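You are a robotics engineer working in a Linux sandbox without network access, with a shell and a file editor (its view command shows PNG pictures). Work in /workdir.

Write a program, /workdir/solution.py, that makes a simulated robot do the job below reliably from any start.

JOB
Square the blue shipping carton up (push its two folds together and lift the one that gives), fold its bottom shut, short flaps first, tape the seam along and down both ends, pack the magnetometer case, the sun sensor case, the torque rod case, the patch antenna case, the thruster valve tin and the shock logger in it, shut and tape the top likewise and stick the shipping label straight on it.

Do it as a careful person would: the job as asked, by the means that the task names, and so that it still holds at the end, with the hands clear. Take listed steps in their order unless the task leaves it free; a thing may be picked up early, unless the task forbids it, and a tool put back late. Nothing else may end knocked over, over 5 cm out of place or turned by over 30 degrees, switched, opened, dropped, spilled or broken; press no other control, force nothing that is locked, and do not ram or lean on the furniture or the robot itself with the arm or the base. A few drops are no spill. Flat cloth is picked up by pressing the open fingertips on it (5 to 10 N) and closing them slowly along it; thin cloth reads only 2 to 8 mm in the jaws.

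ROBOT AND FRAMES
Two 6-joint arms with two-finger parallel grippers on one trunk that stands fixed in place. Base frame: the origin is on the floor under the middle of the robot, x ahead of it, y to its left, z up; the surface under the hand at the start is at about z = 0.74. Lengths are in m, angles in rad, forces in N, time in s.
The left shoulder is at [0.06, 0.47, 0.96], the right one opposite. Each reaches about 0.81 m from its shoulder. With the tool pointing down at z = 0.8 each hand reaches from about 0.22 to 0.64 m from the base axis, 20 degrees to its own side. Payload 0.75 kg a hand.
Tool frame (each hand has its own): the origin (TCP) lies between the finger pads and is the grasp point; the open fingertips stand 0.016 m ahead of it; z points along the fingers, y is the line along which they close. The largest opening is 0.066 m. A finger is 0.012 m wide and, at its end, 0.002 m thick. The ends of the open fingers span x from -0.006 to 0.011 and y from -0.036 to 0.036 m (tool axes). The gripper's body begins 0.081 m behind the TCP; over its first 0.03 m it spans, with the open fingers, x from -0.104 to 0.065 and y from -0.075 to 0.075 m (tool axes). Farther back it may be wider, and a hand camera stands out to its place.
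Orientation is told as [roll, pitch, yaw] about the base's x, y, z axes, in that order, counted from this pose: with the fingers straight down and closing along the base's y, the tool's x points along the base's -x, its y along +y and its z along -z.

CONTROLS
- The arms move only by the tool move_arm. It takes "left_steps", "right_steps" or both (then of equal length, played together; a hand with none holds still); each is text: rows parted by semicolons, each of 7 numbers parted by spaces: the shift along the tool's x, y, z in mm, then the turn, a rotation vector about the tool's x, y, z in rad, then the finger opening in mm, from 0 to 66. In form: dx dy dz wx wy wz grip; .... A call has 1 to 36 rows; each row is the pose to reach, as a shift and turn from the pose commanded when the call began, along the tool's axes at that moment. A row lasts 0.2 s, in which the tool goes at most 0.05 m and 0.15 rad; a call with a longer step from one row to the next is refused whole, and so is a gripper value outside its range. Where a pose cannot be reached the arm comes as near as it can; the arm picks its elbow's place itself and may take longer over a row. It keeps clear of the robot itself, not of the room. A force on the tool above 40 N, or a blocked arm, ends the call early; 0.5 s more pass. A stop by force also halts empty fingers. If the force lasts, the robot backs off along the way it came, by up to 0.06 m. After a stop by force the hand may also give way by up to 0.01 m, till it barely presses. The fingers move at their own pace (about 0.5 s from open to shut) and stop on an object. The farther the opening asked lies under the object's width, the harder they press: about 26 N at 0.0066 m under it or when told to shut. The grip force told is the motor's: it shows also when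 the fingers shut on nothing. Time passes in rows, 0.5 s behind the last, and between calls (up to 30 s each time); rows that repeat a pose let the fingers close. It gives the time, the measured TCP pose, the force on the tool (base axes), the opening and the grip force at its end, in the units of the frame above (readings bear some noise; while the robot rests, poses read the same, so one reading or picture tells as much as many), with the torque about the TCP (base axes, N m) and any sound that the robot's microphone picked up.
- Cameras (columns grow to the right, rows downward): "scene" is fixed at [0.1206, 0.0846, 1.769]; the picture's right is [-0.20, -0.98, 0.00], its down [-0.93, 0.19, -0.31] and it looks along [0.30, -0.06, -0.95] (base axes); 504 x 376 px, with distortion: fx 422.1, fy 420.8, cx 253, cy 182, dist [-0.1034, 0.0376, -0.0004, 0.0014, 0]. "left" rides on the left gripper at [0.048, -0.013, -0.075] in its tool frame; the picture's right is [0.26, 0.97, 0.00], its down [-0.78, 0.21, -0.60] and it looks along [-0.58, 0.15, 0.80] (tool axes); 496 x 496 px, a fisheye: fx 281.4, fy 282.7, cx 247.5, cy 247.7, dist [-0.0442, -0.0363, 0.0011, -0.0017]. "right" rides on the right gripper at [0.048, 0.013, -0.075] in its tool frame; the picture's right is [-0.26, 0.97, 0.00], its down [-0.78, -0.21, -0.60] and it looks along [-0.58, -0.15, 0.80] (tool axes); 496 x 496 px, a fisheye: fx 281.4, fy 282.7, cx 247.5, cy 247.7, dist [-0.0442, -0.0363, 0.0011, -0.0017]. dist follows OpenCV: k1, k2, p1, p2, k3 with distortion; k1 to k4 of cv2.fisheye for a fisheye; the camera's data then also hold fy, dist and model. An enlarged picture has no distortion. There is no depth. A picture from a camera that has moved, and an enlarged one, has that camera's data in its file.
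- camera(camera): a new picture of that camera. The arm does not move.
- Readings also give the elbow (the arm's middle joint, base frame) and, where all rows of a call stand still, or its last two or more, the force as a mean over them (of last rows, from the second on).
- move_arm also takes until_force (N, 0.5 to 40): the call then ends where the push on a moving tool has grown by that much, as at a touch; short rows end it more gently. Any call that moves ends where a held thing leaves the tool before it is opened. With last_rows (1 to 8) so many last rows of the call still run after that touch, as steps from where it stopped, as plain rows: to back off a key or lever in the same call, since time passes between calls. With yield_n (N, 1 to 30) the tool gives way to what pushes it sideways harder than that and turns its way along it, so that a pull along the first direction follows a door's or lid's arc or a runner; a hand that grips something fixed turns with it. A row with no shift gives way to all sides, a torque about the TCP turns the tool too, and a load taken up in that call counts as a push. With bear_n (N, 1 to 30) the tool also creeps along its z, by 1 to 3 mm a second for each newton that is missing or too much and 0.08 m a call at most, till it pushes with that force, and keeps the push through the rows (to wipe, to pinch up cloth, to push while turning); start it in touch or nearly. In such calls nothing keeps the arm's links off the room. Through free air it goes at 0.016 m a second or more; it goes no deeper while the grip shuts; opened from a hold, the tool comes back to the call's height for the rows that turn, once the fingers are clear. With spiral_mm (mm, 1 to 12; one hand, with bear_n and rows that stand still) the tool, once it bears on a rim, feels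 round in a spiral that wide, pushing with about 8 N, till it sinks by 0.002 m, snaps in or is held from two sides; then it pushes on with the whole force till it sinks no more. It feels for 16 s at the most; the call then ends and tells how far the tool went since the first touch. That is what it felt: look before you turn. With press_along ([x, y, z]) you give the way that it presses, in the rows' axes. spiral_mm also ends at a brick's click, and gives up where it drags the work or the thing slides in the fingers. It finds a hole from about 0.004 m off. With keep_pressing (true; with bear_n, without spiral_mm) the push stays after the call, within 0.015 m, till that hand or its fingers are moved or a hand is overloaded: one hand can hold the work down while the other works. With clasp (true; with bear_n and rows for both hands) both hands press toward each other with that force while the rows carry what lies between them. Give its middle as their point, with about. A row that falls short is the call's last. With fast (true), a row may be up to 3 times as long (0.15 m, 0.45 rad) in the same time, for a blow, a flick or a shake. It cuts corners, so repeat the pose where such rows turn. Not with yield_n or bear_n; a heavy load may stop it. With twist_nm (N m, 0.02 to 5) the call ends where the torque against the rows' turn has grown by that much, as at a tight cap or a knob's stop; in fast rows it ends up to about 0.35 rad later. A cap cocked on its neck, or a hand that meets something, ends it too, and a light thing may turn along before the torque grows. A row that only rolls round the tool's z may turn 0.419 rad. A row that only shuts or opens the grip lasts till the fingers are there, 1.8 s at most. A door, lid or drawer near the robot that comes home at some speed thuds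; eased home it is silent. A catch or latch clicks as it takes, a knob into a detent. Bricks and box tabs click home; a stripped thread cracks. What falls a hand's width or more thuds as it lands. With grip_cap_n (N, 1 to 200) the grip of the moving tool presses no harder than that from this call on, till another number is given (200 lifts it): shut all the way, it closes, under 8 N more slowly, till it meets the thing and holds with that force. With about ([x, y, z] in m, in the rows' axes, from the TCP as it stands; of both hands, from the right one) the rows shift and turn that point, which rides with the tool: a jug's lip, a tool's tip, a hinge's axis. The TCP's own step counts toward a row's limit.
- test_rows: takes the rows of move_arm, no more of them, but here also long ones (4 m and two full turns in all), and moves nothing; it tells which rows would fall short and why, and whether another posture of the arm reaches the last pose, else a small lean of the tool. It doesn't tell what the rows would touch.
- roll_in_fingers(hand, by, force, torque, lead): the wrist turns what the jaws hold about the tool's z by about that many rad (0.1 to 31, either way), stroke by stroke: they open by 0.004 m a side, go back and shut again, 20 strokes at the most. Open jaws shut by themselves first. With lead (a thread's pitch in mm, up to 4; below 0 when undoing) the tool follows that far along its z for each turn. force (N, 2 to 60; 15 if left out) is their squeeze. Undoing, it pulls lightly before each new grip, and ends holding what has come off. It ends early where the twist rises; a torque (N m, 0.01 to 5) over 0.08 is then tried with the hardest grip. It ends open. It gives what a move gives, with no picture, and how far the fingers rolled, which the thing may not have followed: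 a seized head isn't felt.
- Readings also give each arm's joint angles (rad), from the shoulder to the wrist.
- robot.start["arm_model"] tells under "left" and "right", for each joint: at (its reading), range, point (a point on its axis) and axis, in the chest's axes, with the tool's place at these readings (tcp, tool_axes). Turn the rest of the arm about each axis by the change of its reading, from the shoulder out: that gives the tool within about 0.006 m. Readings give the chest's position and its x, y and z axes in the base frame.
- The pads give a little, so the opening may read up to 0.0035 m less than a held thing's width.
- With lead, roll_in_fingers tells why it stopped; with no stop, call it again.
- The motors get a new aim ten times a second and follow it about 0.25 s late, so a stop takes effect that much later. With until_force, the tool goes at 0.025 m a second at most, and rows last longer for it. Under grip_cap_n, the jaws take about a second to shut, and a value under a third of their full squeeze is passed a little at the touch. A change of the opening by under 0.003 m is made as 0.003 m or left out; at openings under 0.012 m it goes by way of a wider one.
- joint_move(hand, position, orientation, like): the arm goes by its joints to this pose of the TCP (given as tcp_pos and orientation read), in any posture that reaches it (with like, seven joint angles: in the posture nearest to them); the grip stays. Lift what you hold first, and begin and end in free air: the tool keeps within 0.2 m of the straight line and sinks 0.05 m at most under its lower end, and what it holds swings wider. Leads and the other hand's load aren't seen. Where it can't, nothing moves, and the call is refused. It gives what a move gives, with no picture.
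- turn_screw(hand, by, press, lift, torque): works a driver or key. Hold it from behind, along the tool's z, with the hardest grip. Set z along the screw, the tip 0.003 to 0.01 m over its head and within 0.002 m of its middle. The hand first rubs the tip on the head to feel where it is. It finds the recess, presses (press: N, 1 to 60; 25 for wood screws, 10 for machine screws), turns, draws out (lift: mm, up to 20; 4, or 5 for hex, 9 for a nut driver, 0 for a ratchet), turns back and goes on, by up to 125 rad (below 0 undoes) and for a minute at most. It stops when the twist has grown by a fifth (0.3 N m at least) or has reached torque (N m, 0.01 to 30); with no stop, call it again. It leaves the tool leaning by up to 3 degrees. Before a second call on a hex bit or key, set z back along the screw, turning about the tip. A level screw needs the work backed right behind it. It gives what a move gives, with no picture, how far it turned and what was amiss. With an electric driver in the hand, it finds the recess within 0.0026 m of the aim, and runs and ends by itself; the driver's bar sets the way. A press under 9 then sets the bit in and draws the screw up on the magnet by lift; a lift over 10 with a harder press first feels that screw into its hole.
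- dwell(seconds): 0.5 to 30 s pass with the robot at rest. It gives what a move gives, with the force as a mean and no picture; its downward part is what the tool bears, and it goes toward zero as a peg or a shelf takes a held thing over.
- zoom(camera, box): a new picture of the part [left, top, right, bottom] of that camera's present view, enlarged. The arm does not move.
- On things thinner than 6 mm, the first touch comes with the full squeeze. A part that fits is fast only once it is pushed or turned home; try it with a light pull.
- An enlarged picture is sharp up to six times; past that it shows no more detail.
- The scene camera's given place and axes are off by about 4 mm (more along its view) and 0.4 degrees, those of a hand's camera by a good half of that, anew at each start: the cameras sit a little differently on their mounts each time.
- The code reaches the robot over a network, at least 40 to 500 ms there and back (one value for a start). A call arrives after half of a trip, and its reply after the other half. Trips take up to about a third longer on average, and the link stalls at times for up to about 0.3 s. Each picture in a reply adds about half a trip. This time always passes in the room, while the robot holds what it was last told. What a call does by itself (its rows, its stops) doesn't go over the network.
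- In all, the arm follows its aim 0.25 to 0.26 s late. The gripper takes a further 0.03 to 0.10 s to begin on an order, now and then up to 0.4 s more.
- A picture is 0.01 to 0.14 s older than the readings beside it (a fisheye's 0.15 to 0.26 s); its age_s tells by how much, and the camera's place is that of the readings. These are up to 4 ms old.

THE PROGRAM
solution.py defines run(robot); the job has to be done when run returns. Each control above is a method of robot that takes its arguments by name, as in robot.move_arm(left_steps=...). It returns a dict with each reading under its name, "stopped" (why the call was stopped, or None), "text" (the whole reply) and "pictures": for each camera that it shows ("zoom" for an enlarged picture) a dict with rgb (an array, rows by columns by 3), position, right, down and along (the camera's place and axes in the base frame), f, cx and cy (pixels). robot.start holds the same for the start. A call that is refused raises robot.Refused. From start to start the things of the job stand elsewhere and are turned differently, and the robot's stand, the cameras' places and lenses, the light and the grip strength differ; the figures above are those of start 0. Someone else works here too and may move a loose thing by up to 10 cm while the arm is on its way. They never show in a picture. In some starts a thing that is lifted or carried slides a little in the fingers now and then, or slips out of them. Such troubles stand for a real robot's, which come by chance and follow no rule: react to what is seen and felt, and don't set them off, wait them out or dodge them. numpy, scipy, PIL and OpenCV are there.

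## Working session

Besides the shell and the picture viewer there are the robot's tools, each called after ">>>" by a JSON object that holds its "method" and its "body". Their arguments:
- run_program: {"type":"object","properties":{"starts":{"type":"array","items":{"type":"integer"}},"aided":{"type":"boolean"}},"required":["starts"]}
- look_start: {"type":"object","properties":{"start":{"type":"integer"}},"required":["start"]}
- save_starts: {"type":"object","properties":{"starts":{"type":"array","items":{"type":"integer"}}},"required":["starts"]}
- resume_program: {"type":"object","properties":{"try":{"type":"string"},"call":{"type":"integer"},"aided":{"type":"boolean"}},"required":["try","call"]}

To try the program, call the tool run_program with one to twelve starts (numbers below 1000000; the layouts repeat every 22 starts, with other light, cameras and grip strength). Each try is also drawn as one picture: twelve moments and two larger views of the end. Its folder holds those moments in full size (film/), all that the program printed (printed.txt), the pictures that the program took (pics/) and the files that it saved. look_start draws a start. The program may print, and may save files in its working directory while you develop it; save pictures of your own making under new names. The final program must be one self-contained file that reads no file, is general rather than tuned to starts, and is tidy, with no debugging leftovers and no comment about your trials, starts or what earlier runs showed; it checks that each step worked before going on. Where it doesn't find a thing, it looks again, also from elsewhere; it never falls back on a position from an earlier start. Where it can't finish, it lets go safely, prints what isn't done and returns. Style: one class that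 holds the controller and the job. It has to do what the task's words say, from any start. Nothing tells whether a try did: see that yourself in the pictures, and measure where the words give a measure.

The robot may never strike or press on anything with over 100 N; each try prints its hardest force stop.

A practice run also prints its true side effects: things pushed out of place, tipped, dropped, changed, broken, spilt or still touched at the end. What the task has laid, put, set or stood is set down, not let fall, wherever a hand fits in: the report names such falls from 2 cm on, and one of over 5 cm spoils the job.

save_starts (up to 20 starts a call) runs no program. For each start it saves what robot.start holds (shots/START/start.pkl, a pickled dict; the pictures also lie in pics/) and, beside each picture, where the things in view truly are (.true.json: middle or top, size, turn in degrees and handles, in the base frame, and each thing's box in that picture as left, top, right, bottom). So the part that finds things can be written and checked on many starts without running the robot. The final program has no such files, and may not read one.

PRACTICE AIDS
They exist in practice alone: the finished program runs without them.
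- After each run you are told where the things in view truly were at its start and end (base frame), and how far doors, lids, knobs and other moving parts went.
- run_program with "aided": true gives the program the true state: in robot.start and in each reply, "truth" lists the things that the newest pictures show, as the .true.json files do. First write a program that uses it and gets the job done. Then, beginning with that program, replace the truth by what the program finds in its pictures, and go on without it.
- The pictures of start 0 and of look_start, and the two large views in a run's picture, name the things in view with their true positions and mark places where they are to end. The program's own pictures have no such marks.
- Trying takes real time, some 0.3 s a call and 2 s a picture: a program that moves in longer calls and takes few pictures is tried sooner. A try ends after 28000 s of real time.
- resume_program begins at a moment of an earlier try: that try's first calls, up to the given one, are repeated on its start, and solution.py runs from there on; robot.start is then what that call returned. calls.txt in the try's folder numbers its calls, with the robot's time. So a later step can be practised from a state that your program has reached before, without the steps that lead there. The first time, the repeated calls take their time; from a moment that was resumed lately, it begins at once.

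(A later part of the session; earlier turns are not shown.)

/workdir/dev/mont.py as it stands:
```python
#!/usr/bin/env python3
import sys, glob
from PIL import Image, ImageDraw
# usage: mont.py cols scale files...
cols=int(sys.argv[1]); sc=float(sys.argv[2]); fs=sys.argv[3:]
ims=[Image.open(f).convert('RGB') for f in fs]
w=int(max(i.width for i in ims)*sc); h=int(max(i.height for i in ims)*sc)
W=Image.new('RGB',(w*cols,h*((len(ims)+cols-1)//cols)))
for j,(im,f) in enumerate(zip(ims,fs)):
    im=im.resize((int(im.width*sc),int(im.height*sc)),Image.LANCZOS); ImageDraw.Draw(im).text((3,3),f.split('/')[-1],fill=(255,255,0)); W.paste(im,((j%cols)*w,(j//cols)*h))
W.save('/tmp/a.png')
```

```bash
cd /workdir; cat src/70_pack.py
```

```text
    # ------------------------------------------------------------ packing

    def item_grasps(self, name, pitches):
        """Ways (hand pose in the thing's frame, width, pitch) to take a thing from the table by two of its sides.

        The hand rolls only so far that its upper finger still gets well below the thing's top.
        """
        T = self.where(name)
        edges = [edge for edge in self.boxes(name)[:, 1:].reshape(-1, 3)
                 if abs(edge[2]) < 0.002 and 0.009 < math.hypot(*edge) < 0.029]
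        for side, pitch, edge, sign in itertools.product((0, 1, -1), pitches, edges, (1, -1)):
            width = 2 * math.hypot(*edge)
            roll = side * min(12, math.degrees((2 * (T[2, 3] - TABLE) - 0.014) / (width + 0.011)))
            H = facing((*T[:2, 3], 0), -UP, y=edge * sign) @ rolled(roll) @ pitched(pitch)
            ends = apply(H, [(x, y * (width / 2 + 0.011), 0) for x in (-0.006, 0.011) for y in (-1, 1)])
            yield inverse(T) @ shifted(H, UP * (TABLE + 0.004 - ends[:, 2].min())), width, pitch

    def best_grasp(self, name, then=lambda hand, grasp: 1):
        """The easiest (ease, hand, grasp, joint angles over it); then(hand, grasp) tells how easy it is to go on."""
        T, best = self.where(name), (0,)

        def path(grasp):
            H = T @ grasp[0]
            return {hand: [backed(H, 0.085), H, shifted(backed(H, 0.03), UP * 0.03)]}

        hands = sorted(HANDS, key=lambda hand: math.dist(SHOULDER[hand], T[:3, 3]))
        for hand, pitch in itertools.product(hands, PITCHES):
            grasps = list(self.item_grasps(name, [pitch]))
            try:
                grasp, q = self.easiest("take the " + name, grasps, path, name, "table", least=1.2 * best[0], most=0.7,
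                                        opening=grasps[0][1] + 0.018)
            except Failed:
                continue
            ease = min(self.ease, then(hand, grasp))
            if ease > 1.2 * best[0]:
                best = ease, hand, grasp, q[hand]
        return best

    def glide(self, hand, path, speed, slack=0.008):
        """Lead a hand along a path. Tells whether nothing holds it back at the end."""
        return (self.move({hand: path}, speed, rest=1) and np.linalg.norm(self.lag(hand)) < slack
                and self.reading[hand + "_force"][2] < 18)

    def pick(self, name, *then):
        """Take a thing up from the table. Gives the hand that holds it, and the grasp."""
        chosen = []

        def plan():
            ease, *chosen[:] = self.best_grasp(name, *then)
            if not ease:
                raise Failed(f"there is no room to take the {name}")
            self.park(OTHER[chosen[0]])
            return {chosen[0]: (chosen[2], chosen[1][1] + 0.018)}

        self.approach(name, plan)
        hand, (hold, width, _), _ = chosen
        H = self.where(name) @ hold
        if not (self.glide(hand, [backed(H, 0.035), backed(H, 0.012)], 0.07)
                and self.glide(hand, shifted(H, -self.lag(hand)), 0.03)):
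            raise Failed(f"the fingers don't get round the {name}")
        self.set_grip({hand: 0})
        if abs(self.gap(hand) - width) > 0.006:
            raise Failed(f"the {name} isn't between the fingers")
        self.hold(hand, name, hold)
        self.move({hand: [shifted(H, UP * 0.012), shifted(backed(H, 0.03), UP * 0.03)]}, 0.05)
        return chosen[:2]

    def put(self, hand, name, path, q):
        """Take what a hand holds down a path, set it on what it meets in the last stretch, and go back the same way.

        Gives the thing's pose, once the hand's camera has shown that it, and not bare card, is there.
        """
        self.travel(hand, q)
        if not self.glide(hand, path[1:-1], 0.07, 0.012):
            raise Failed(f"something is in the way of the {name}")
        for t in (0.35, 0.7, 1):
            if not self.glide(hand, blend(path[-2], path[-1], t), 0.03):
                break
        T = self.at(hand) @ inverse(self.holds[name])
        self.let_go(hand, self.gap(hand) + 0.013)
        self.move({hand: path[-2]}, 0.07)
        top = apply(T, circle(UP * ITEMS[name][2] / 2, 0.012))
        bare = self.looks_like(CARTON, top, hand, 0.05).mean() > 0.85
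        self.move({hand: path[-3::-1]}, 0.07)
        if bare:
            self.expect(name, T)
            self.fallen.add(name)
            raise Failed(f"the {name} isn't where it was set down")
        return T

    def draw_nearer(self, name):
        """Draw a thing toward a shoulder, with the fingertips pressed on its top, if there is room for that.

        They press just beyond its middle or, if that is too far, as near to its edge as won't tip it. A hand that has
        to lean far is shut and rolled, so that the rubber still touches.
        """
        chosen = []

        def shift(hand, turn):
            return rot(UP * rad(turn)) @ unit((SHOULDER[hand] - self.where(name)[:3, 3]) * (1, 1, 0)) * 0.09

        def path(choice):
            far, (hand, turn), (tilt, roll), swivel = choice
            by, boxes = shift(hand, turn), self.boxes(name)
            spare = np.maximum(np.linalg.norm(boxes[0, 1:], axis=1) - 0.017, 0.001)
            nearer = 1 / (np.abs(unit(boxes[0, 1:]) @ unit(by)) / spare).max() if far else -0.006
            spot = vec(*boxes[0, 0, :2], corners(boxes)[..., 2].max()) + unit(by) * nearer
            corner = pose(R=rot(UP * rad(roll))) @ pose((-0.011, 0, 0))
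            first, last = [pointing(p, -unit(shift(hand, swivel)), tilt, x=-UP) @ corner
                           for p, tilt in ((spot, tilt), (spot + by, min(tilt, 35)))]
            return {hand: [shifted(backed(first, 0.04), UP * 0.04), shifted(first, UP * 0.008), first, last,
                           shifted(last, UP * 0.05)]}

        def plan():
            balls, others = balls_round(self.boxes(name)), self.surroundings(name, "table")
            ways = [(hand, turn) for turn in (0, 25, -25, 50, -50) for hand in HANDS
                    if min(clearance(balls + (*shift(hand, turn) * t, 0), others) for t in (0.3, 0.6, 1)) > 0.003]
            leans = (30, 0), (40, 0), (48, 65), (48, -65), (55, 65), (55, -65)
            choices = itertools.product((False, True), ways, leans, (0, 25, -25))
            chosen[:] = self.easiest("", choices, path, name, opening=0.012, least=0.17, most=0.45)
            self.park(*[hand for hand in HANDS if hand not in chosen[1]])
            return {hand: (q, 0 if chosen[0][2][1] else 0.012) for hand, q in chosen[1].items()}

        try:
            self.approach(name, plan)
        except Failed:
            return
        (hand, (_, over, first, last, away)), = path(chosen[0]).items()
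        self.move({hand: over}, 0.06)
        self.move({hand: [self.pressing(hand, H, -UP * 7) for H in (first, last)] + [away]}, 0.03)
        self.expect(name, shifted(self.where(name), shift(*chosen[0][1])))
        self.park(hand)
        self.check_place(name)

    def set_aside(self, name, ease):
        """Move a thing to where it is out of the way and easy to reach, if ease() is low and that can be done."""
        if name in self.fallen:
            self.check_place(name)
        for _ in range(3):
            if ease() < 0.3 and self.best_grasp(name)[0] < 0.3:
                self.draw_nearer(name)
        if ease() < 0.3 and self.best_grasp(name)[0]:
            self.put_aside(self.pick(name)[0])

    def put_aside(self, hand):
        """Set what a hand holds down on a free place that is easy to reach."""
        name = self.holding[hand]
        T, hold = self.taken_from[name], self.holds[name]
        taken = np.vstack([self.surroundings("table", "platform"), self.work_space()])

        def path(choice):
            place, turn = choice
            H = turned(T @ hold, UP * turn, T[:3, 3])
            H = shifted(H, place - T[:3, 3] - UP * 0.001)
            return {hand: [shifted(backed(H, 0.03), UP * 0.04), shifted(H, UP * 0.02), H]}

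        places = [p for p in level_grid((self.edge + 0.07, -0.6), (0.6, 0.6), 0.025, T[2, 3]).reshape(-1, 3)
                  if 0.3 < math.dist(p[:2], SHOULDER[hand][:2]) < 0.53]
        places.sort(key=lambda p: math.dist(p, T[:3, 3]) - 8 * min(clearance(vec(*p, 0)[None], taken), 0.085))
        lying = azimuth((T @ hold)[:3, 0])
        choices = [(p, azimuth(SHOULDER[hand] - p) - lying + rad(turn)) for p in places[:12] for turn in (0, 60, -60)]
        choice, q = self.easiest("set down the " + name, choices, path, "table", most=0.6)
        self.expect(name, resting_on(self.put(hand, name, path(choice)[hand], q[hand]), T))
        self.park(hand)
        self.check_place(name)

    def work_space(self, longer=0.07, wider=0.11, ahead=0.02):
        """Where the carton is going to stand, with a margin."""
        x, y = self.spots(ACROSS)[0][:2, 3]
        return box((x + ahead, y, TABLE), (WIDTH + wider, LENGTH + longer, 0.4))

    def make_room(self):
        """Clear the carton's place, and bring in what would be hard to reach once it stands there."""
        def ease():
            carton, self.fixtures[CARTON] = self.base.pop(CARTON), self.work_space(0.04, 0.04, 0)
            ease = self.best_grasp(name)[0]
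            self.base[CARTON] = carton
            del self.fixtures[CARTON]
            return ease * (clearance(balls_round(self.boxes(name)), self.work_space()) > 0)

        self.look_round()
        for name in ITEMS:
            if not self.attempt(self.set_aside, name, ease):
                self.clear_hands()

    def slot_search(self, hand, name, grasp, T):
        """Ways for a held thing into its slot.

        The gripper's rail is nearly as wide as the carton. So the hand leans to the slot, and keeps each end of the
        rail away from its flap while that end passes the rim.
        """
        (x, y), (hold, width, own) = SLOTS[name], grasp
        ends = carton_boxes(SQUARE, np.zeros(4), SQUARE)[[3, 4, 9, 10]]
        body = np.vstack([finger_balls(width + 0.013), PALM])

        def path(choice):
            sign, pitch, lean = choice
            roll = math.degrees(math.asin(y / (0.112 * math.cos(rad(pitch)))))
            R = rolled(roll) @ facing((0, 0, 0), -UP, y=(0, sign, 0)) @ pitched(pitch)
            thing = corners(placed(R @ inverse(hold), SHAPES[name])).reshape(-1, 3)
            low = shifted(R, vec(x, y, FLOOR - thing[:, 2].min()) - thing.mean(0) * (1, 1, 0))
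            to_rim = HINGE[0] + FLAP - np.sort(apply(low, RAIL)[:, 2].reshape(2, 2, 2).min(axis=(0, 2)))
            first, second = [shifted(low, (0, aside * np.sign(y), up))
                             for aside, up in zip((0.005, -0.008), to_rim + (-0.005, 0.008))]
            high = turned(first, (0, rad(lean) * (1 if hand == LEFT else -1), 0), first[:3, 3])
            high = shifted(high, (-0.3 * x, 0, 0.215 - to_rim[0]))
            return [high, blend(high, first, 0.5), first, second, shifted(low, UP * 0.04), low]

        def margin(choice):
            return min(clearance(np.c_[apply(H, body[:, :3]), body[:, 3]], ends) for H in path(choice))

        pitches = [own + more for more in (0, 6, -6, 12, -12, 18, -18, 24, -24)
                   if -37 < own + more < 31 and ITEMS[name][0] * abs(more) < 1.5]
        choices = ((sign, pitch, lean) for least, most in ((0.011, 1), (0.004, 0.011)) for pitch in pitches
                   for lean in (0, 15, 30) for sign in (1, -1) if least < margin((sign, pitch, lean)) <= most)
        return choices, lambda choice: {hand: [T @ H for H in path(choice)]}, width

    def ease_of_packing(self, T, most=0.9):
        """How easy it is to put in the things that are left, with the carton at a pose."""
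        for name in filter(self.base.__contains__, ITEMS):
            hand = min(HANDS, key=lambda hand: math.dist(SHOULDER[hand], self.where(name)[:3, 3]))
            most = max(self.ease_of(self.slot_search(hand, name, next(self.item_grasps(name, [pitch])), T), most=most)
                       for pitch in (12, -24))
        return most

    def fell_in(self, name):
        """Tells whether a thing that slipped out of the hand went into the carton."""
        def over_carton(margin):
            place = apply(inverse(self.where(CARTON)), self.where(name)[:3, 3])
            return (np.abs(place[:2]) < vec(LENGTH, WIDTH) / 2 + margin).all()

        likely = over_carton(0.05)
        try:
            self.check_place(name)
        except Failed:
            if likely:
                return True
            raise
        return over_carton(0)

    def pack(self, name):
        """Set a thing down in its slot, after moving it or the carton if either is hard to reach."""
        def ease(hand, grasp):
            return self.ease_of(self.slot_search(hand, name, grasp, self.where(CARTON)), most=0.7)

        if name in self.fallen and self.fell_in(name):
            del self.base[name]
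            return
        self.check_place(name)
        if self.best_grasp(name, ease)[0] < 0.3:
            self.see_carton()
            if self.ease_of_packing(self.where(CARTON)) < 0.3:
                self.park(*HANDS)
                self.slide_open(ACROSS, self.ease_of_packing)
            self.set_aside(name, lambda: self.best_grasp(name, ease)[0])
        hand, grasp = self.pick(name, ease)
        self.see_carton()
        choices, path, _ = self.slot_search(hand, name, grasp, self.where(CARTON))
        choice, q = self.easiest("pack the " + name, choices, path, CARTON, most=0.7, laden=False)
        self.put(hand, name, path(choice)[hand], q[hand])
```

```bash
cd /workdir; grep -n checkpoint runs/139_start1038/log.txt; awk '/checkpoint s7/{p=1} p' runs/139_start1038/log.txt | cut -c1-220 | head -40; cat src/80_job.py
```

```text
14:checkpoint s0 call 18
25:checkpoint s1 call 44
48:checkpoint s2 call 53
85:checkpoint s3 call 94
105:checkpoint s4 call 114
199:checkpoint s5 call 218
209:checkpoint s6 call 229
279:checkpoint s7 call 289
379:checkpoint s8 call 462
checkpoint s7 call 289
NOTE 0.35,0.04,92 
== 8 pack the magnetometer case
  [290] fit magnetometer scene 0.89 [0.453 0.35  0.754] 130.9  
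  easiest take the magnetometer case ['T', 0.05, 0] {'l': (0.97, [-0.3, 0.4, 1.8, 0.0, 1.0, -2.6])}
  [293] fit magnetometer left 1.00 [0.453 0.348 0.754] 130.5  [ 0.2  0.4 -0.3  0.6  0.4  1.3]
[294] t=816 mv | l [0.453 0.349 0.758] e[0 0 2] F[ 2 -1  3] g66.0 | r [ 0.153 -0.612  1.046] e[ 2 -1  3] F[ 1 -1  0] g60.0
[295] t=817 mv | l [0.452 0.348 0.743] e[-1  0  1] F[0 0 2] g66.0 | r [ 0.153 -0.612  1.047] e[ 2 -1  4] F[ 1 -1 -1] g60.0
[297] t=821 mv | l [0.453 0.347 0.804] e[ 0 -1  0] F[ 0  1 -4] g49.0/33 | r [ 0.153 -0.612  1.047] e[ 2 -1  4] F[ 1 -1 -1] g60.0
  [298] fit carton scene 0.40 [0.348 0.04  0.792] 89.9 [90.  0.  0.  0.  0.] 
  [298] fit carton scene 0.41 [0.348 0.041 0.792] 90.2 [90.  0.  0.  0.  0.] 
  [299] fit carton scene 0.42 [0.348 0.041 0.792] 90.0 [89.  0.  0.  0.  0.] 
  [306] fit carton right 0.72 [0.352 0.05  0.792] 91.5 [88. -0.  1.  0. -1.] [ 0.7 -0.2 -0.3 -1.5 -0.9 -4.5]
  easiest pack the magnetometer case [1, 18, 0] {'l': (0.97, [-1.0, 0.5, 1.2, 0.1, 1.0, -2.6])}
SHORT 307 ['left hand out of reach, approached as far as the arm can: row 15 (row 15: the arm would meet the other arm; short by 0.02 m and 0.052 rad)']
SHORT 310 ['left hand out of reach, approached as far as the arm can: row 1 (row 1: the arm would meet the other arm; short by 0.023 m and 0.052 rad)']
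SHORT 313 ['left hand out of reach, approached as far as the arm can: row 1 (row 1: the arm would meet the other arm; short by 0.023 m and 0.052 rad)']
Mishap: the left hand was stopped on its way.
[316] t=845 mv | l [0.413 0.005 0.985] e[0 0 0] F[-1  0 -2] g49.0/33 | r [ 0.264 -0.029  1.065] e[-2  2 -1] F[-4 -8 -5] g60.0
[318] t=854 mv | l [0.409 0.009 1.058] e[0 1 1] F[-5  9 -4] g49.0/33 | r [ 0.149 -0.61   1.042] e[-1  1 -1] F[ 3 -2  3] g60.0
  easiest set down the magnetometer case [[0.457, 0.375, 0.754], 3.771] {'l': (1.0, [-0.2, 0.4, 1.8, 0.0, 0.9, -0.0])}
[320] t=860 mv | l [0.456 0.375 0.763] e[-1  0  0] F[ 0 -1  2] g49.0/34 | r [ 0.149 -0.61   1.042] e[-2  2 -1] F[ 1 -2  2] g60.0
[321] t=862 mv | l [0.457 0.376 0.756] e[0 1 0] F[1 0 2] g49.0/33 | r [ 0.149 -0.609  1.042] e[-2  2 -1] F[ 1 -2  2] g60.0
[322] t=863 mv | l [0.457 0.376 0.749] e[0 1 0] F[1 0 1] g49.0/33 | r [ 0.149 -0.609  1.042] e[-2  2 -1] F[ 0 -2  1] g60.0
[323] t=864 mv | l [0.456 0.376 0.744] e[-1  1  1] F[0 0 4] g49.0/33 | r [ 0.149 -0.609  1.041] e[-2  2 -2] F[ 1 -1  1] g60.0
[325] t=867 mv | l [0.455 0.376 0.761] e[-2  1 -2] F[-1  0 -5] g62.1 | r [ 0.149 -0.609  1.041] e[-2  2 -2] F[ 0 -2  0] g60.0
  LIKE 327 carton left 0.00
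[328] t=870 mv | l [0.457 0.376 0.811] e[ 0  1 -2] F[ 0  0 -4] g62.1 | r [ 0.149 -0.609  1.041] e[-2  2 -2] F[ 0 -2  1] g60.0
  [330] fit magnetometer scene 0.87 [0.458 0.376 0.754] -13.8  
  [331] fit magnetometer scene 0.84 [0.458 0.376 0.754] -13.7  
  easiest take the magnetometer case ['T', 0.05, 0] {'l': (1.0, [-0.2, 0.4, 1.8, 0.0, 1.0, 0.0])}
  [334] fit magnetometer left 1.00 [0.458 0.377 0.754] -13.6  [ 0.2  0.3 -0.3  0.5  0.4  1.4]
[335] t=884 mv | l [0.457 0.377 0.757] e[0 0 1] F[2 0 2] g66.0 | r [ 0.149 -0.609  1.041] e[-2  3 -2] F[ 0 -1  1] g60.0
[336] t=886 mv | l [0.46  0.377 0.745] e[2 0 2] F[1 0 2] g66.0 | r [ 0.149 -0.609  1.041] e[-2  3 -2] F[ 0 -1  0] g60.0
[338] t=890 mv | l [0.457 0.377 0.802] e[ 0  0 -2] F[-1  0 -4] g49.0/32 | r [ 0.149 -0.609  1.041] e[-2  3 -2] F[ 1 -1  0] g60.0
  [339] fit carton scene 0.32 [0.348 0.04  0.792] 90.1 [90.  0.  0.  0.  0.] 
  [339] fit carton scene 0.32 [0.348 0.04  0.792] 90.3 [90.  0.  0.  0.  0.] 
  [340] fit carton scene 0.34 [0.349 0.042 0.792] 90.6 [88.  0.  0.  0.  0.] 
  [347] fit carton right 0.96 [0.352 0.046 0.792] 91.3 [89. -0.  1.  0.  1.] [ 0.7 -0.1 -0.3 -1.4 -1.2 -4.5]
  easiest pack the magnetometer case [1, 18, 0] {'l': (0.97, [-1.0, 0.5, 1.2, 0.1, 1.0, -2.6])}

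    # ------------------------------------------------------------ the job

    def shut_and_tape(self):
        """Fold the upper flaps, the short ones first, and tape them, going on from where they are seen to be."""
        half_done = [(a, 88, b, 88) for a, b in ((0, 0), (48, 48), (90, 48), (48, 90))]
        self.see_carton(self.flaps(), *half_done, (0, 0, 0, 0))
        if self.flaps()[1::2].min() < 76:
            self.fold_short_flaps()
        if self.flaps()[::2].max() < 20:
            self.slide_open(ASLANT, self.ease_of_taping)
        self.fold_long_flaps()
        self.take_gun()
        self.lay_tape()

    def turn_over(self):
        """Stand the carton on its taped bottom, where it is easy to pack."""
        if not self.lower_flaps:
            self.lower_flaps = SQUARE
            self.expect_carton(self.where(CARTON) @ rolled(180), (90, 0, 0, 0, 0))
        self.make_room()
        self.stand_up(self.ease_of_packing)

    def clear_hands(self):
        """Draw the hands back from what they touch, lay down what they hold, and park them."""
        for hand in sorted(HANDS, key=lambda hand: bool(self.holding[hand])):
            name, T = self.holding[hand], self.at(hand)
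            if not name and self.reading[hand + "_grip_force"] > 5:
                self.let_go(hand, self.gap(hand) + 0.015)
            path = [T, backed(T, 0.008), shifted(backed(T, 0.012), UP * 0.06)]
            if T[2, 3] < 1 and rehearse(hand, path, start=self.posture(hand))[0]:
                self.move({hand: path}, 0.06)
            if name == GUN:
                self.lift_gun()
                self.put_gun_back()
            elif name in ITEMS:
                self.put_aside(hand)
            self.park(hand)

    def attempt(self, step, *arguments):
        """Do a step. After a mishap, clear the hands and begin it anew. Tells whether it got done."""
        for again in range(4):
            try:
                if again:
                    self.clear_hands()
                step(*arguments)
                return True
            except (Failed, self.robot.Refused, LookupError, ValueError, cv2.error) as mishap:
                print(f"Mishap: {mishap}.")
        return False

    def steps(self):
        """The job, as (what it is in words, the step, its arguments)."""
        return [("find the things", self.survey), ("check the arms by their cameras", self.calibrate),
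                ("make room", self.make_room), ("square the carton up", self.square_up),
                ("stand it bottom up", self.stand_up), ("shut and tape its bottom", self.shut_and_tape),
                ("put the tape gun down", self.return_gun), ("turn the carton over", self.turn_over),
                *[("pack the " + name, self.pack, name) for name in ITEMS],
                ("shut and tape the top", self.shut_and_tape), ("put the tape gun back", self.return_gun),
                ("lay the label on", self.lay_label), ("press its end on", self.smooth_label),
                ("see that the label is straight", self.check_label)]

    def do_job(self):
        """Do the steps in their order, up to one that fails; a tape gun that is astray doesn't hold up the rest."""
        undone, stuck = [], False
        for words, step, *arguments in self.steps():
            if stuck or not self.attempt(step, *arguments):
                undone.append(words)
                stuck = stuck or step != self.return_gun
        if self.holding[RIGHT] == LABEL:
            self.attempt(self.return_label)
        self.attempt(self.clear_hands)
        print(f"Not done: {'; '.join(undone)}." if undone else "The carton is packed, taped and labelled.")


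def run(robot):
    Packer(robot).do_job()
```

```bash
cd /workdir; cat src/55_carry.py; sed -n 1,45p src/60_flaps.py
```

```text
    # ------------------------------------------------------------ moving the carton

    def hull(self):
        """The box round the square carton with its upper flaps straight, in its own frame."""
        points = corners(carton_boxes(SQUARE, np.zeros(4), self.lower_flaps)).reshape(-1, 3)
        return box((points.min(0) + points.max(0)) / 2, np.ptp(points, axis=0))

    def resting(self, T, lift=0.0):
        """A pose of the carton, raised or lowered until its lowest point is so high over the table."""
        return shifted(T, UP * (TABLE + lift - corners(placed(T, self.hull()))[..., 2].min()))

    def spots(self, places, *rolls):
        """The carton's poses at places (x, y, yaw), with x counted from as near to the robot as the table allows."""
        near = max(self.edge + 0.085, 0.35)
        return [self.resting(upright((near + x, y, 0), rad(yaw)) @ rolled(roll))
                for x, y, yaw in places for roll in rolls or [0]]

    def rated(self, spots, then=lambda T, most: most):
        """The spots that are clear of other things, each with how easy then(T, most) finds the next steps there."""
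        others = balls_round(self.surroundings(CARTON, "table", "platform"))
        rooms = [(T, min(0.9, clearance(others, placed(T, self.hull())) / 0.025)) for T in spots]
        return [(T, then(T, room)) for T, room in rooms if room > 0]

    def see_carton(self, *flaps):
        """Measure where the squared carton is; its upper flaps are as they were, or at one of these sets of angles."""
        T = self.resting(self.where(CARTON))
        self.see_guesses([(T, (90, *angles)) for angles in flaps or [self.flaps()]])

    def upper_side(self, T):
        """Which side of the taped carton is seen to be up near a pose: -1 its bottom, 0 a printed wall, 1 its open top.

        Its outline is much the same in all three cases.
        """
        middle = upright((*placed(T, self.hull())[0, 0, :2], TABLE + 0.18), azimuth(T[:3, 0]))
        top = apply(middle, level_grid((-0.09, -0.066), (0.09, 0.066), 0.003, 0))
        view = self.view(SCENE, top, 0.15)
        tape, letters = [sample(likeness(name, view), project(view, top)).mean() for name in (TAPE, LABEL)]
        return -1 if tape > 0.15 else 0 if letters > 0.03 else 1

    def clasps(self, side, *poses):
        """Ways to lay the fingers' ends, which alone hold by friction, on a short wall: high up at all these poses."""
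        middle = sum(T[2, :3] * (0.875 - T[2, 3]) for T in poses).clip((0, -0.045, -0.03), (0, 0.045, 0.03))
        return [facing(middle + (side * (LENGTH / 2 + CARD), 0, 0), (-side, 0, 0), y=(0, sign, 0)) @ pitched(pitch)
                for pitch in (8, 0, -8) for sign in (1, -1)]

    def ease_of_clasping(self, T, most=0.9):
        return self.ease_of(*[(self.clasps(side, T), lambda H, hand=hand: {hand: [backed(T @ H, 0.035), T @ H]}, CLASP)
                              for hand, side in SIDES], most=most)

    def stand_up(self, *then):
        """Lift the carton by its short walls and roll it, a quarter at a time, till the flaps to be folded point up."""
        for _ in range(8):
            T = self.where(CARTON)
            if T[2, 2] > 0.5:
                return
            self.look_round()
            upside_down, hard_to_clasp = T[2, 2] < -0.5, self.ease_of_clasping(T) < 0.4
            if hard_to_clasp and upside_down:
                self.slide_shut()
            elif hard_to_clasp:
                self.slide_lying()
            else:
                spots = (self.rated(self.spots(ACROSS, 90, -90), self.ease_of_clasping) if upside_down
                         else self.rated(self.spots(ACROSS), *then))
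                self.carry(spots, self.clasps, CLASP, CLASP, lift=0.04, squeeze=10)
        raise Failed("the carton doesn't get turned over")

    def slide(self, spots, *how):
        """Slide the carton to the best of some rated spots, or half of the way if the hands can't follow it there."""
        return self.carry(spots + [(blend(self.where(CARTON), T, 0.5), 0.7 * ease) for T, ease in spots], *how)

    def slide_lying(self):
        """Nudge the carton on its side to where both hands can clasp it."""
        def grasps(side, start, _):
            up = start[2, :3]
            tip, way = vec(side * (LENGTH / 2 + CARD + 0.005), 0, 0) + up * 0.03, -side * vec(1, 0, 0)
            hands = [facing(tip, way * math.sin(rad(tilt)) - up * math.cos(rad(tilt)), y=(0, 0, sign))
                     for tilt in (55, 42, 68, 30) for sign in (1, -1)]
            return [turned(H, way * swivel, tip) for swivel in (0, 0.6, -0.6) for H in hands]

        T = self.where(CARTON)
        off = wrap(SQUARE - azimuth(T[:3, 0]))
        spots = [shifted(turned(T, UP * off * share, T[:3, 3]), heading(SQUARE - off + off * share / 2) * by)
                 for by in (0, 0.04, -0.04, 0.08, -0.08, 0.12, -0.12) for share in (1, 0.5, 0)]
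        self.slide(self.rated(spots, self.ease_of_clasping), grasps, CLASP, CLASP)

    def slide_shut(self):
        """Slide the carton, taped side up, to where both hands can clasp it; each goes astride a corner."""
        def grasps(side, *_):
            out = side * unit((1, 1, 0))
            tip = side * vec(LENGTH / 2 + CARD, WIDTH / 2 + CARD, 0) + out * (0.005 - CLASP / 2) - UP * 0.02
            return [facing(tip, UP * math.cos(rad(tilt)) - out * math.sin(rad(tilt)), y=np.cross(UP, out) * sign)
                    for tilt in (55, 40) for sign in (-1, 1)]

        self.slide(self.rated(self.spots(ACROSS, 180), self.ease_of_clasping), grasps, CLASP, CLASP)

    def slide_open(self, places, ease):
        """Slide the carton by its two standing long flaps to the one of some places where it is easiest to go on."""
        def grasps(side, *_):
            over_short_flap = ((0.08, 40), (0.09, 60)) if self.flaps()[1::2].min() > 76 else ()
            across, height = -side * (WIDTH + CARD) / 2, HINGE[0] + FLAP - 0.035
            return [pointing(vec(side * along, across, height), vec(-side, 0, 0), tilt, y=(0, sign, 0))
                    for along, tilt in ((0.06, 20), (0.06, 0), *over_short_flap, (0, 0)) for sign in (1, -1)]

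        self.look_round()
        spots = self.rated(self.spots(places), ease)
        for _ in range(4):
            if 0.6 * self.slide(spots, grasps, 0.04, 0, 0.003) < ease(self.where(CARTON)):
                return
        raise Failed("the carton doesn't get to where it is needed")

    def carry(self, spots, grasps, wide, narrow, lift=0.0, squeeze=0):
        """Take the carton in both hands to the best of some rated spots. Gives that one's rating.

        grasps(side, start, goal) gives a hand's choices; the fingers come at a wide opening and hold at a narrow one.
        """
        others = balls_round(self.surroundings(CARTON, "table", "platform"))
        way = {}

        def course(goal):
            start = self.resting(self.where(CARTON))
            between = [self.resting(blend(start, goal, t), lift) for t in np.linspace(0, 1, 9)]
            return [start, *between, self.resting(goal, min(lift, 0.006)), goal]

        def path(grasp, steps):
            poses = [T @ grasp for T in steps[:1] + steps[1:-2:2] + steps[-1:]]
            return [backed(poses[0], back), *poses, backed(poses[-1], back)]

        def plan():
            best = 0
            for goal, rating in spots:
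                if rating <= 1.1 * best:
                    continue
                steps, tried = course(goal), {}
                ease = min(rating, *[0.2 + clearance(others, placed(T, self.hull())) / 0.02 for T in steps[3:]])
                try:
                    for hand, side in SIDES:
                        tried[hand] = self.easiest("hold the carton", grasps(side, steps[0], goal),
                                                   lambda grasp: {hand: path(grasp, steps)}, CARTON,
                                                   opening=wide, least=1.1 * best, most=ease)
                        ease = self.ease
                except Failed:
                    continue
                best = ease
                way.update(tried, goal=goal, rating=rating)
            if not best:
                raise Failed("there is no way to move the carton")
            return {hand: (way[hand][1][hand], wide) for hand in HANDS}

        def holding(poses):
            return {hand: [self.pressing(hand, T @ way[hand][0], -side * squeeze * T[:3, 0]) for T in poses]
                    for hand, side in SIDES}

        def beside(T, *gaps):
            return {hand: [backed(T @ way[hand][0], gap) for gap in gaps] for hand in HANDS}

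        back = 0.035 if narrow else 0.06
        self.approach(CARTON, plan)
        steps = course(way["goal"])
        self.move(beside(steps[0], 0.008), 0.06)
        self.move(holding(steps[:1]), 0.025)
        self.set_grip(dict.fromkeys(HANDS, narrow))
        if self.move(holding(steps[1:-1]), 0.08):
            self.move(holding(steps[-1:]), 0.02, rest=1)
        else:
            self.move({hand: shifted(self.aim(hand), -UP * lift) for hand in HANDS}, 0.03)
        self.set_grip(dict.fromkeys(HANDS, wide))
        self.move({hand: [backed(self.at(hand), gap) for gap in (0.003, back)] for hand in HANDS}, 0.05)
        self.expect(CARTON, steps[-1])
        self.park(*HANDS)
        between = [blend(steps[0], steps[-1], t) for t in (0.7, 0.3)]
        poses = steps[-1], steps[0], *[resting_on(T, end) for T in between for end in (steps[-1], steps[0])]
        if squeeze and self.lower_flaps:
            up = self.upper_side(steps[-1])
            poses = [T for T in poses if round(T[2, 2]) == up] or poses
        self.see_guesses([(T, (90, *self.flaps())) for T in poses])
        return way["rating"]

    # ------------------------------------------------------------ folding the flaps

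    def flaps(self):
        """The upper flaps' angles in degrees: long, short, long, short."""
        return np.degrees(self.state[PART[FOLDS]][1:])

    def at_short_flap(self, hand, T, angle, lean, out=0.0):
        """The inner finger of an open hand on the short flap on its side, and the way in which that flap gives."""
        inward = T[:3, 0] * (-1 if hand == LEFT else 1)
        along, onward = [inward * math.sin(a) + UP * math.cos(a) for a in (rad(angle), rad(angle + 90))]
        tip = T[:3, 3] - inward * (LENGTH + CARD) / 2 + UP * HINGE[1] + along * 0.05 - onward * (0.003 + out)
        H = pointing(tip, inward, np.interp(angle, (0, 70), (42, 33)), y=T[:3, 0])
        H = H @ pose((0, 0.03 if hand == LEFT else -0.03, 0), rot((0, rad(lean), 0)))
        return H, onward

    def short_flap_path(self, hand, T, lean):
        return ([self.at_short_flap(hand, T, 0, lean, 0.035)[0]]
                + [self.at_short_flap(hand, T, angle, lean)[0] for angle in (0, 45, 90, 140)])

    def fold_short_flaps(self):
        """Push both short flaps in together, and hold them far past shut until they stay shut."""
        leans = {}

        def plan():
            goals = {}
            for hand in HANDS:
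                leans[hand], q = self.easiest("fold the short flaps", (0, -12, 12, -24),
                                              lambda lean: {hand: self.short_flap_path(hand, self.where(CARTON), lean)},
                                              CARTON, opening=0.06)
                goals[hand] = q[hand], 0.06
            return goals

        def push(angles, share, out=0.0, speed=0.06):
            paths = {hand: [] for hand in HANDS}
            for hand, angle in itertools.product(HANDS, angles):
                H, onward = self.at_short_flap(hand, self.where(CARTON), angle, leans[hand], out)
                paths[hand].append(self.pressing(hand, H, onward * share * np.interp(angle, (0, 120, 136), (0, 5, 9))))
            return self.move(paths, speed)

        for seconds in (15, 30, 30):
            self.approach(CARTON, plan)
            if push(range(0, 137, 8), 1):
                self.call("dwell", seconds=seconds)
            push(range(128, 70, -12), 0.3)
```

```bash
cd /workdir; python3 dev/mont.py 3 1 runs/139_start1038/f0298_carton.png runs/139_start1038/f0299_carton.png runs/139_start1038/f0290_magnetometer.png; echo
```

```text
(no output)
```

View /tmp/a.png

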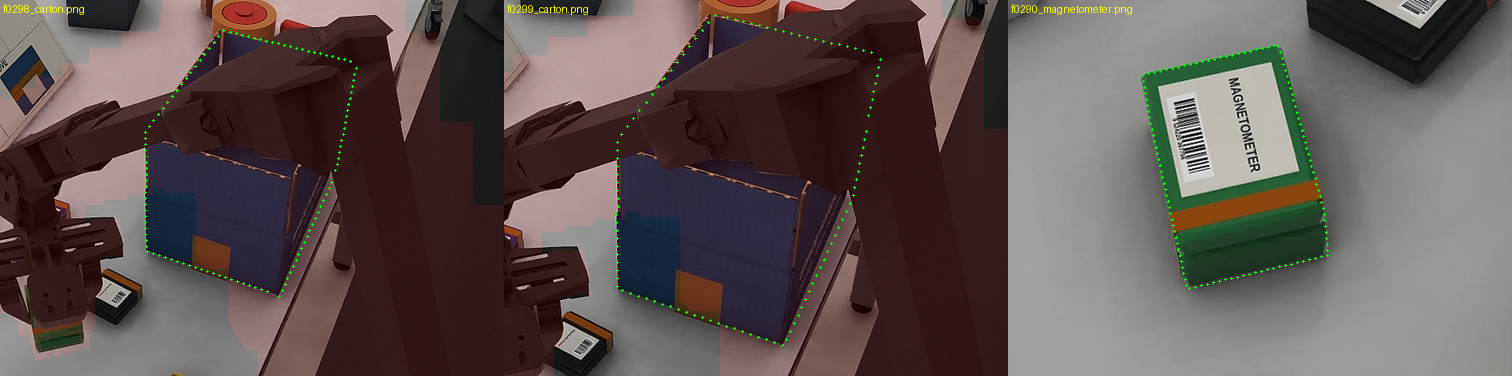

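```bash
cd /workdir; head -40 runs/139_start138/log.txt | cut -c1-200; echo; head -50 runs/139_start1064/log.txt | cut -c1-160; ls runs/139_start138 | head -40
```

```text
== go
== 0 find the things
  [6] fit carton scene 0.85 [ 0.426 -0.034  0.74 ] 95.2 [2. 0. 0. 0. 0.] 
  [7] fit instruction scene 0.94 [0.685 0.062 0.742] 0.4  
  [10] fit magnetometer scene 0.86 [0.487 0.454 0.754] 10.3  
  [11] fit sun scene 0.59 [0.299 0.258 0.753] 78.6  
  [25] fit torque left 0.18 [0.543 0.299 0.754] 152.8  [-0.2 -0.   0.  -0.6  0.   0.8]
  [45] fit torque left 0.87 [0.527 0.359 0.754] 0.1  [-0.8  0.1 -0.   5.1  1.3  2.4]
  [46] fit patch scene 1.00 [0.641 0.373 0.751] 21.6  
  [47] fit thruster scene 0.35 [0.603 0.399 0.756] 0.0  
  [48] fit thruster scene 0.00 [ 0.712 -0.229  0.756] 0.0  
  [49] fit thruster scene 0.13 [0.443 0.474 0.756] 0.0  
  [50] fit thruster scene 0.34 [ 0.68  -0.262  0.756] 0.0  
  [58] fit thruster scene 0.39 [0.602 0.398 0.756] 0.0  
  [59] fit thruster scene 0.16 [0.445 0.476 0.756] 0.0  
  [60] fit thruster scene 0.41 [0.673 0.278 0.756] 0.0  
  [61] fit thruster scene 0.30 [ 0.698 -0.238  0.756] 0.0  
  [75] fit thruster left 0.99 [0.421 0.296 0.756] 0.0  [-0.6  0.1 -0.   4.8  1.3  2.3]
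  [76] fit shock scene 0.39 [0.652 0.374 0.75 ] 112.8  
  [77] fit shock scene 0.36 [0.513 0.454 0.75 ] 100.9  
  [78] fit shock scene 0.44 [0.301 0.271 0.75 ] 161.0  
  [86] fit shock scene 0.41 [0.652 0.374 0.75 ] 112.6  
  [87] fit shock scene 0.38 [0.512 0.451 0.75 ] 108.0  
  [88] fit shock scene 0.16 [0.282 0.3   0.75 ] 128.5  
  [89] fit shock scene 0.00 [0.319 0.144 0.75 ] 10.0  
  [115] fit shock left 0.23 [0.469 0.36  0.75 ] 177.1  [-0.6 -0.1 -0.2  4.7  1.6  2.6]
  [117] fit shock left 0.27 [0.516 0.358 0.75 ] 176.9  [-0.7  0.  -0.1  4.8  1.4  2.6]
  [125] fit shock left 0.27 [0.327 0.376 0.75 ] 67.9  [-0.6  0.1 -0.   4.8  1.2  2.2]
  [127] fit shock left 0.30 [0.326 0.345 0.75 ] 157.2  [-0.7  0.1 -0.1  4.7  1.3  2.6]
  [129] fit shock left 0.30 [0.408 0.401 0.75 ] 116.9  [-0.6  0.1  0.   4.9  1.1  2.1]
  [143] fit shock left 0.25 [0.673 0.416 0.75 ] 10.9  [-0.6  0.1 -0.1  4.6  1.1  1.1]
  [157] fit shock left 0.37 [0.337 0.336 0.75 ] 157.2  [-0.6  0.  -0.   4.9  1.5  2.2]
  [159] fit shock left 0.29 [0.34  0.364 0.75 ] 70.7  [-0.6  0.2 -0.1  4.9  0.9  1.8]
  [161] fit shock left 0.08 [0.3   0.365 0.75 ] 157.4  [-0.6  0.2 -0.1  4.8  0.9  2.2]
  [171] fit shock left 0.34 [0.522 0.519 0.75 ] 84.5  [-0.7  0.1 -0.1  4.7  1.4  2.5]
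  [173] fit shock left 0.33 [0.551 0.518 0.75 ] 84.6  [-0.7  0.1 -0.1  4.8  1.3  2.6]
  [175] fit shock left 0.24 [0.441 0.386 0.75 ] 90.8  [-0.7  0.1 -0.   4.8  1.3  2.3]
  [185] fit shock left 0.92 [0.342 0.443 0.75 ] 116.6  [-0.4 -0.1 -0.6  3.9  2.5  1.9]
  [187] fit tape scene 0.85 [ 0.453 -0.384  0.769] 21.9  
  [188] fit shipping scene 1.00 [ 0.753 -0.317  0.815] -38.1  

== go
== 0 find the things
  [6] fit carton scene 0.85 [ 0.399 -0.117  0.74 ] 90.8 [2. 0. 0. 0. 0.] 
  [7] fit instruction scene 1.00 [0.632 0.006 0.742] 0.9  
  [10] fit magnetometer scene 0.95 [0.556 0.17  0.754] 114.5  
  [11] fit sun scene 0.34 [0.559 0.191 0.753] 26.0  
  [12] fit sun scene 0.31 [0.553 0.175 0.753] 114.1  
  [13] fit sun scene 0.16 [0.508 0.176 0.753] 66.7  
  [20] fit sun scene 0.34 [0.56  0.191 0.753] 25.3  
  [21] fit sun scene 0.15 [0.53  0.218 0.753] 57.2  
  [22] fit sun scene 0.19 [0.537 0.17  0.753] 76.4  
  [27] fit sun left 0.35 [0.557 0.156 0.753] 115.3  [-0.1 -0.2 -0.1 -0.1  0.2  0.4]
  [29] fit sun left 0.23 [0.525 0.189 0.753] 26.6  [ 0.   0.   0.  -0.1  0.1 -0.3]
  [34] fit sun left 0.25 [0.547 0.16  0.753] 27.3  [ 0.1 -0.1 -0.  -0.1  0.5 -0.3]
  [36] fit sun left 0.25 [0.532 0.205 0.753] 116.7  [ 0.   0.2  0.1  0.  -0.1 -0.2]
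  [47] fit sun left 0.33 [0.553 0.16  0.753] 114.7  [-0.2  0.5  0.3  0.5 -0.5  0.5]
  [52] fit sun left 0.33 [0.563 0.171 0.753] 26.0  [ 0.1  0.  -0.   0.3 -0.1 -0.3]
  [154] fit sun scene 0.33 [0.559 0.191 0.753] 25.3  
  [155] fit sun scene 0.14 [0.502 0.196 0.753] 157.5  
  [156] fit sun scene 0.17 [0.536 0.179 0.753] 69.1  
  [157] fit sun scene 0.15 [0.531 0.218 0.753] 55.5  
Mishap: the sun sensor case is nowhere to be seen.
  [159] fit carton scene 0.84 [ 0.399 -0.118  0.74 ] 90.7 [2. 0. 0. 0. 0.] 
  [160] fit instruction scene 1.00 [0.632 0.006 0.742] 0.8  
  [163] fit magnetometer scene 0.96 [0.556 0.171 0.754] 114.2  
  [164] fit sun scene 0.33 [0.559 0.191 0.753] 25.0  
  [165] fit sun scene 0.32 [0.553 0.176 0.753] 113.9  
  [166] fit sun scene 0.16 [0.507 0.178 0.753] 64.9  
  [173] fit sun scene 0.27 [0.554 0.176 0.753] 114.2  
  [174] fit sun scene 0.23 [0.55  0.216 0.753] 69.1  
  [175] fit sun scene 0.13 [0.511 0.213 0.753] 89.7  
  [180] fit sun left 0.32 [0.543 0.163 0.753] 26.1  [ 0.  -0.1 -0.1  0.  -0.2 -0.2]
  [182] fit sun left 0.24 [0.521 0.189 0.753] 25.1  [-0.1  0.   0.1 -0.3  0.4  0.3]
  [187] fit sun left 0.26 [0.547 0.16  0.753] 27.2  [ 0.1 -0.1 -0.  -0.1  0.4 -0.3]
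  [189] fit sun left 0.26 [0.534 0.203 0.753] 116.7  [ 0.1  0.1  0.1 -0.1 -0.3 -0.3]
  [200] fit sun left 0.34 [0.556 0.164 0.753] 115.5  [-0.1  0.9  0.4  1.2 -1.  -0. ]
  [205] fit sun left 0.32 [0.561 0.168 0.753] 24.6  [ 0.  -0.  -0.   0.1 -0.2  0.2]
  [207] fit sun left 0.29 [0.547 0.201 0.753] 27.1  [ 0.2  0.   0.   0.4  0.2 -0.9]
  [309] fit sun scene 0.35 [0.559 0.192 0.753] 24.7  
  [310] fit sun scene 0.14 [0.504 0.201 0.753] 156.8  
  [311] fit sun scene 0.19 [0.537 0.183 0.753] 68.6  
  [312] fit sun scene 0.14 [0.514 0.216 0.753] 143.2  
Mishap: the sun sensor case is nowhere to be seen.
  [314] fit carton scene 0.84 [ 0.399 -0.118  0.74 ] 90.7 [2. 0. 0. 0. 0.] 
  [315] fit instruction scene 0.99 [0.631 0.006 0.742] 0.8  
  [318] fit magnetometer scene 0.95 [0.555 0.172 0.754] 114.0  
  [319] fit sun scene 0.33 [0.559 0.192 0.753] 25.0  
  [320] fit sun scene 0.32 [0.553 0.176 0.753] 114.2  
  [321] fit sun scene 0.16 [0.507 0.178 0.753] 66.0  
  [328] fit sun scene 0.33 [0.559 0.193 0.753] 25.5  
calls.txt
f0006_carton.png
f0007_instruction.png
f0010_magnetometer.png
f0011_sun.png
f0025_torque.png
f0045_torque.png
f0046_patch.png
f0047_thruster.png
f0048_thruster.png
f0049_thruster.png
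f0050_thruster.png
f0058_thruster.png
f0059_thruster.png
f0060_thruster.png
f0061_thruster.png
f0075_thruster.png
f0076_shock.png
f0077_shock.png
f0078_shock.png
f0086_shock.png
f0087_shock.png
f0088_shock.png
f0089_shock.png
f0115_shock.png
f0117_shock.png
f0125_shock.png
f0127_shock.png
f0129_shock.png
f0143_shock.png
f0157_shock.png
f0159_shock.png
f0161_shock.png
f0171_shock.png
f0173_shock.png
f0175_shock.png
f0185_shock.png
f0187_tape.png
f0188_shipping.png
f0191_carton.png
```

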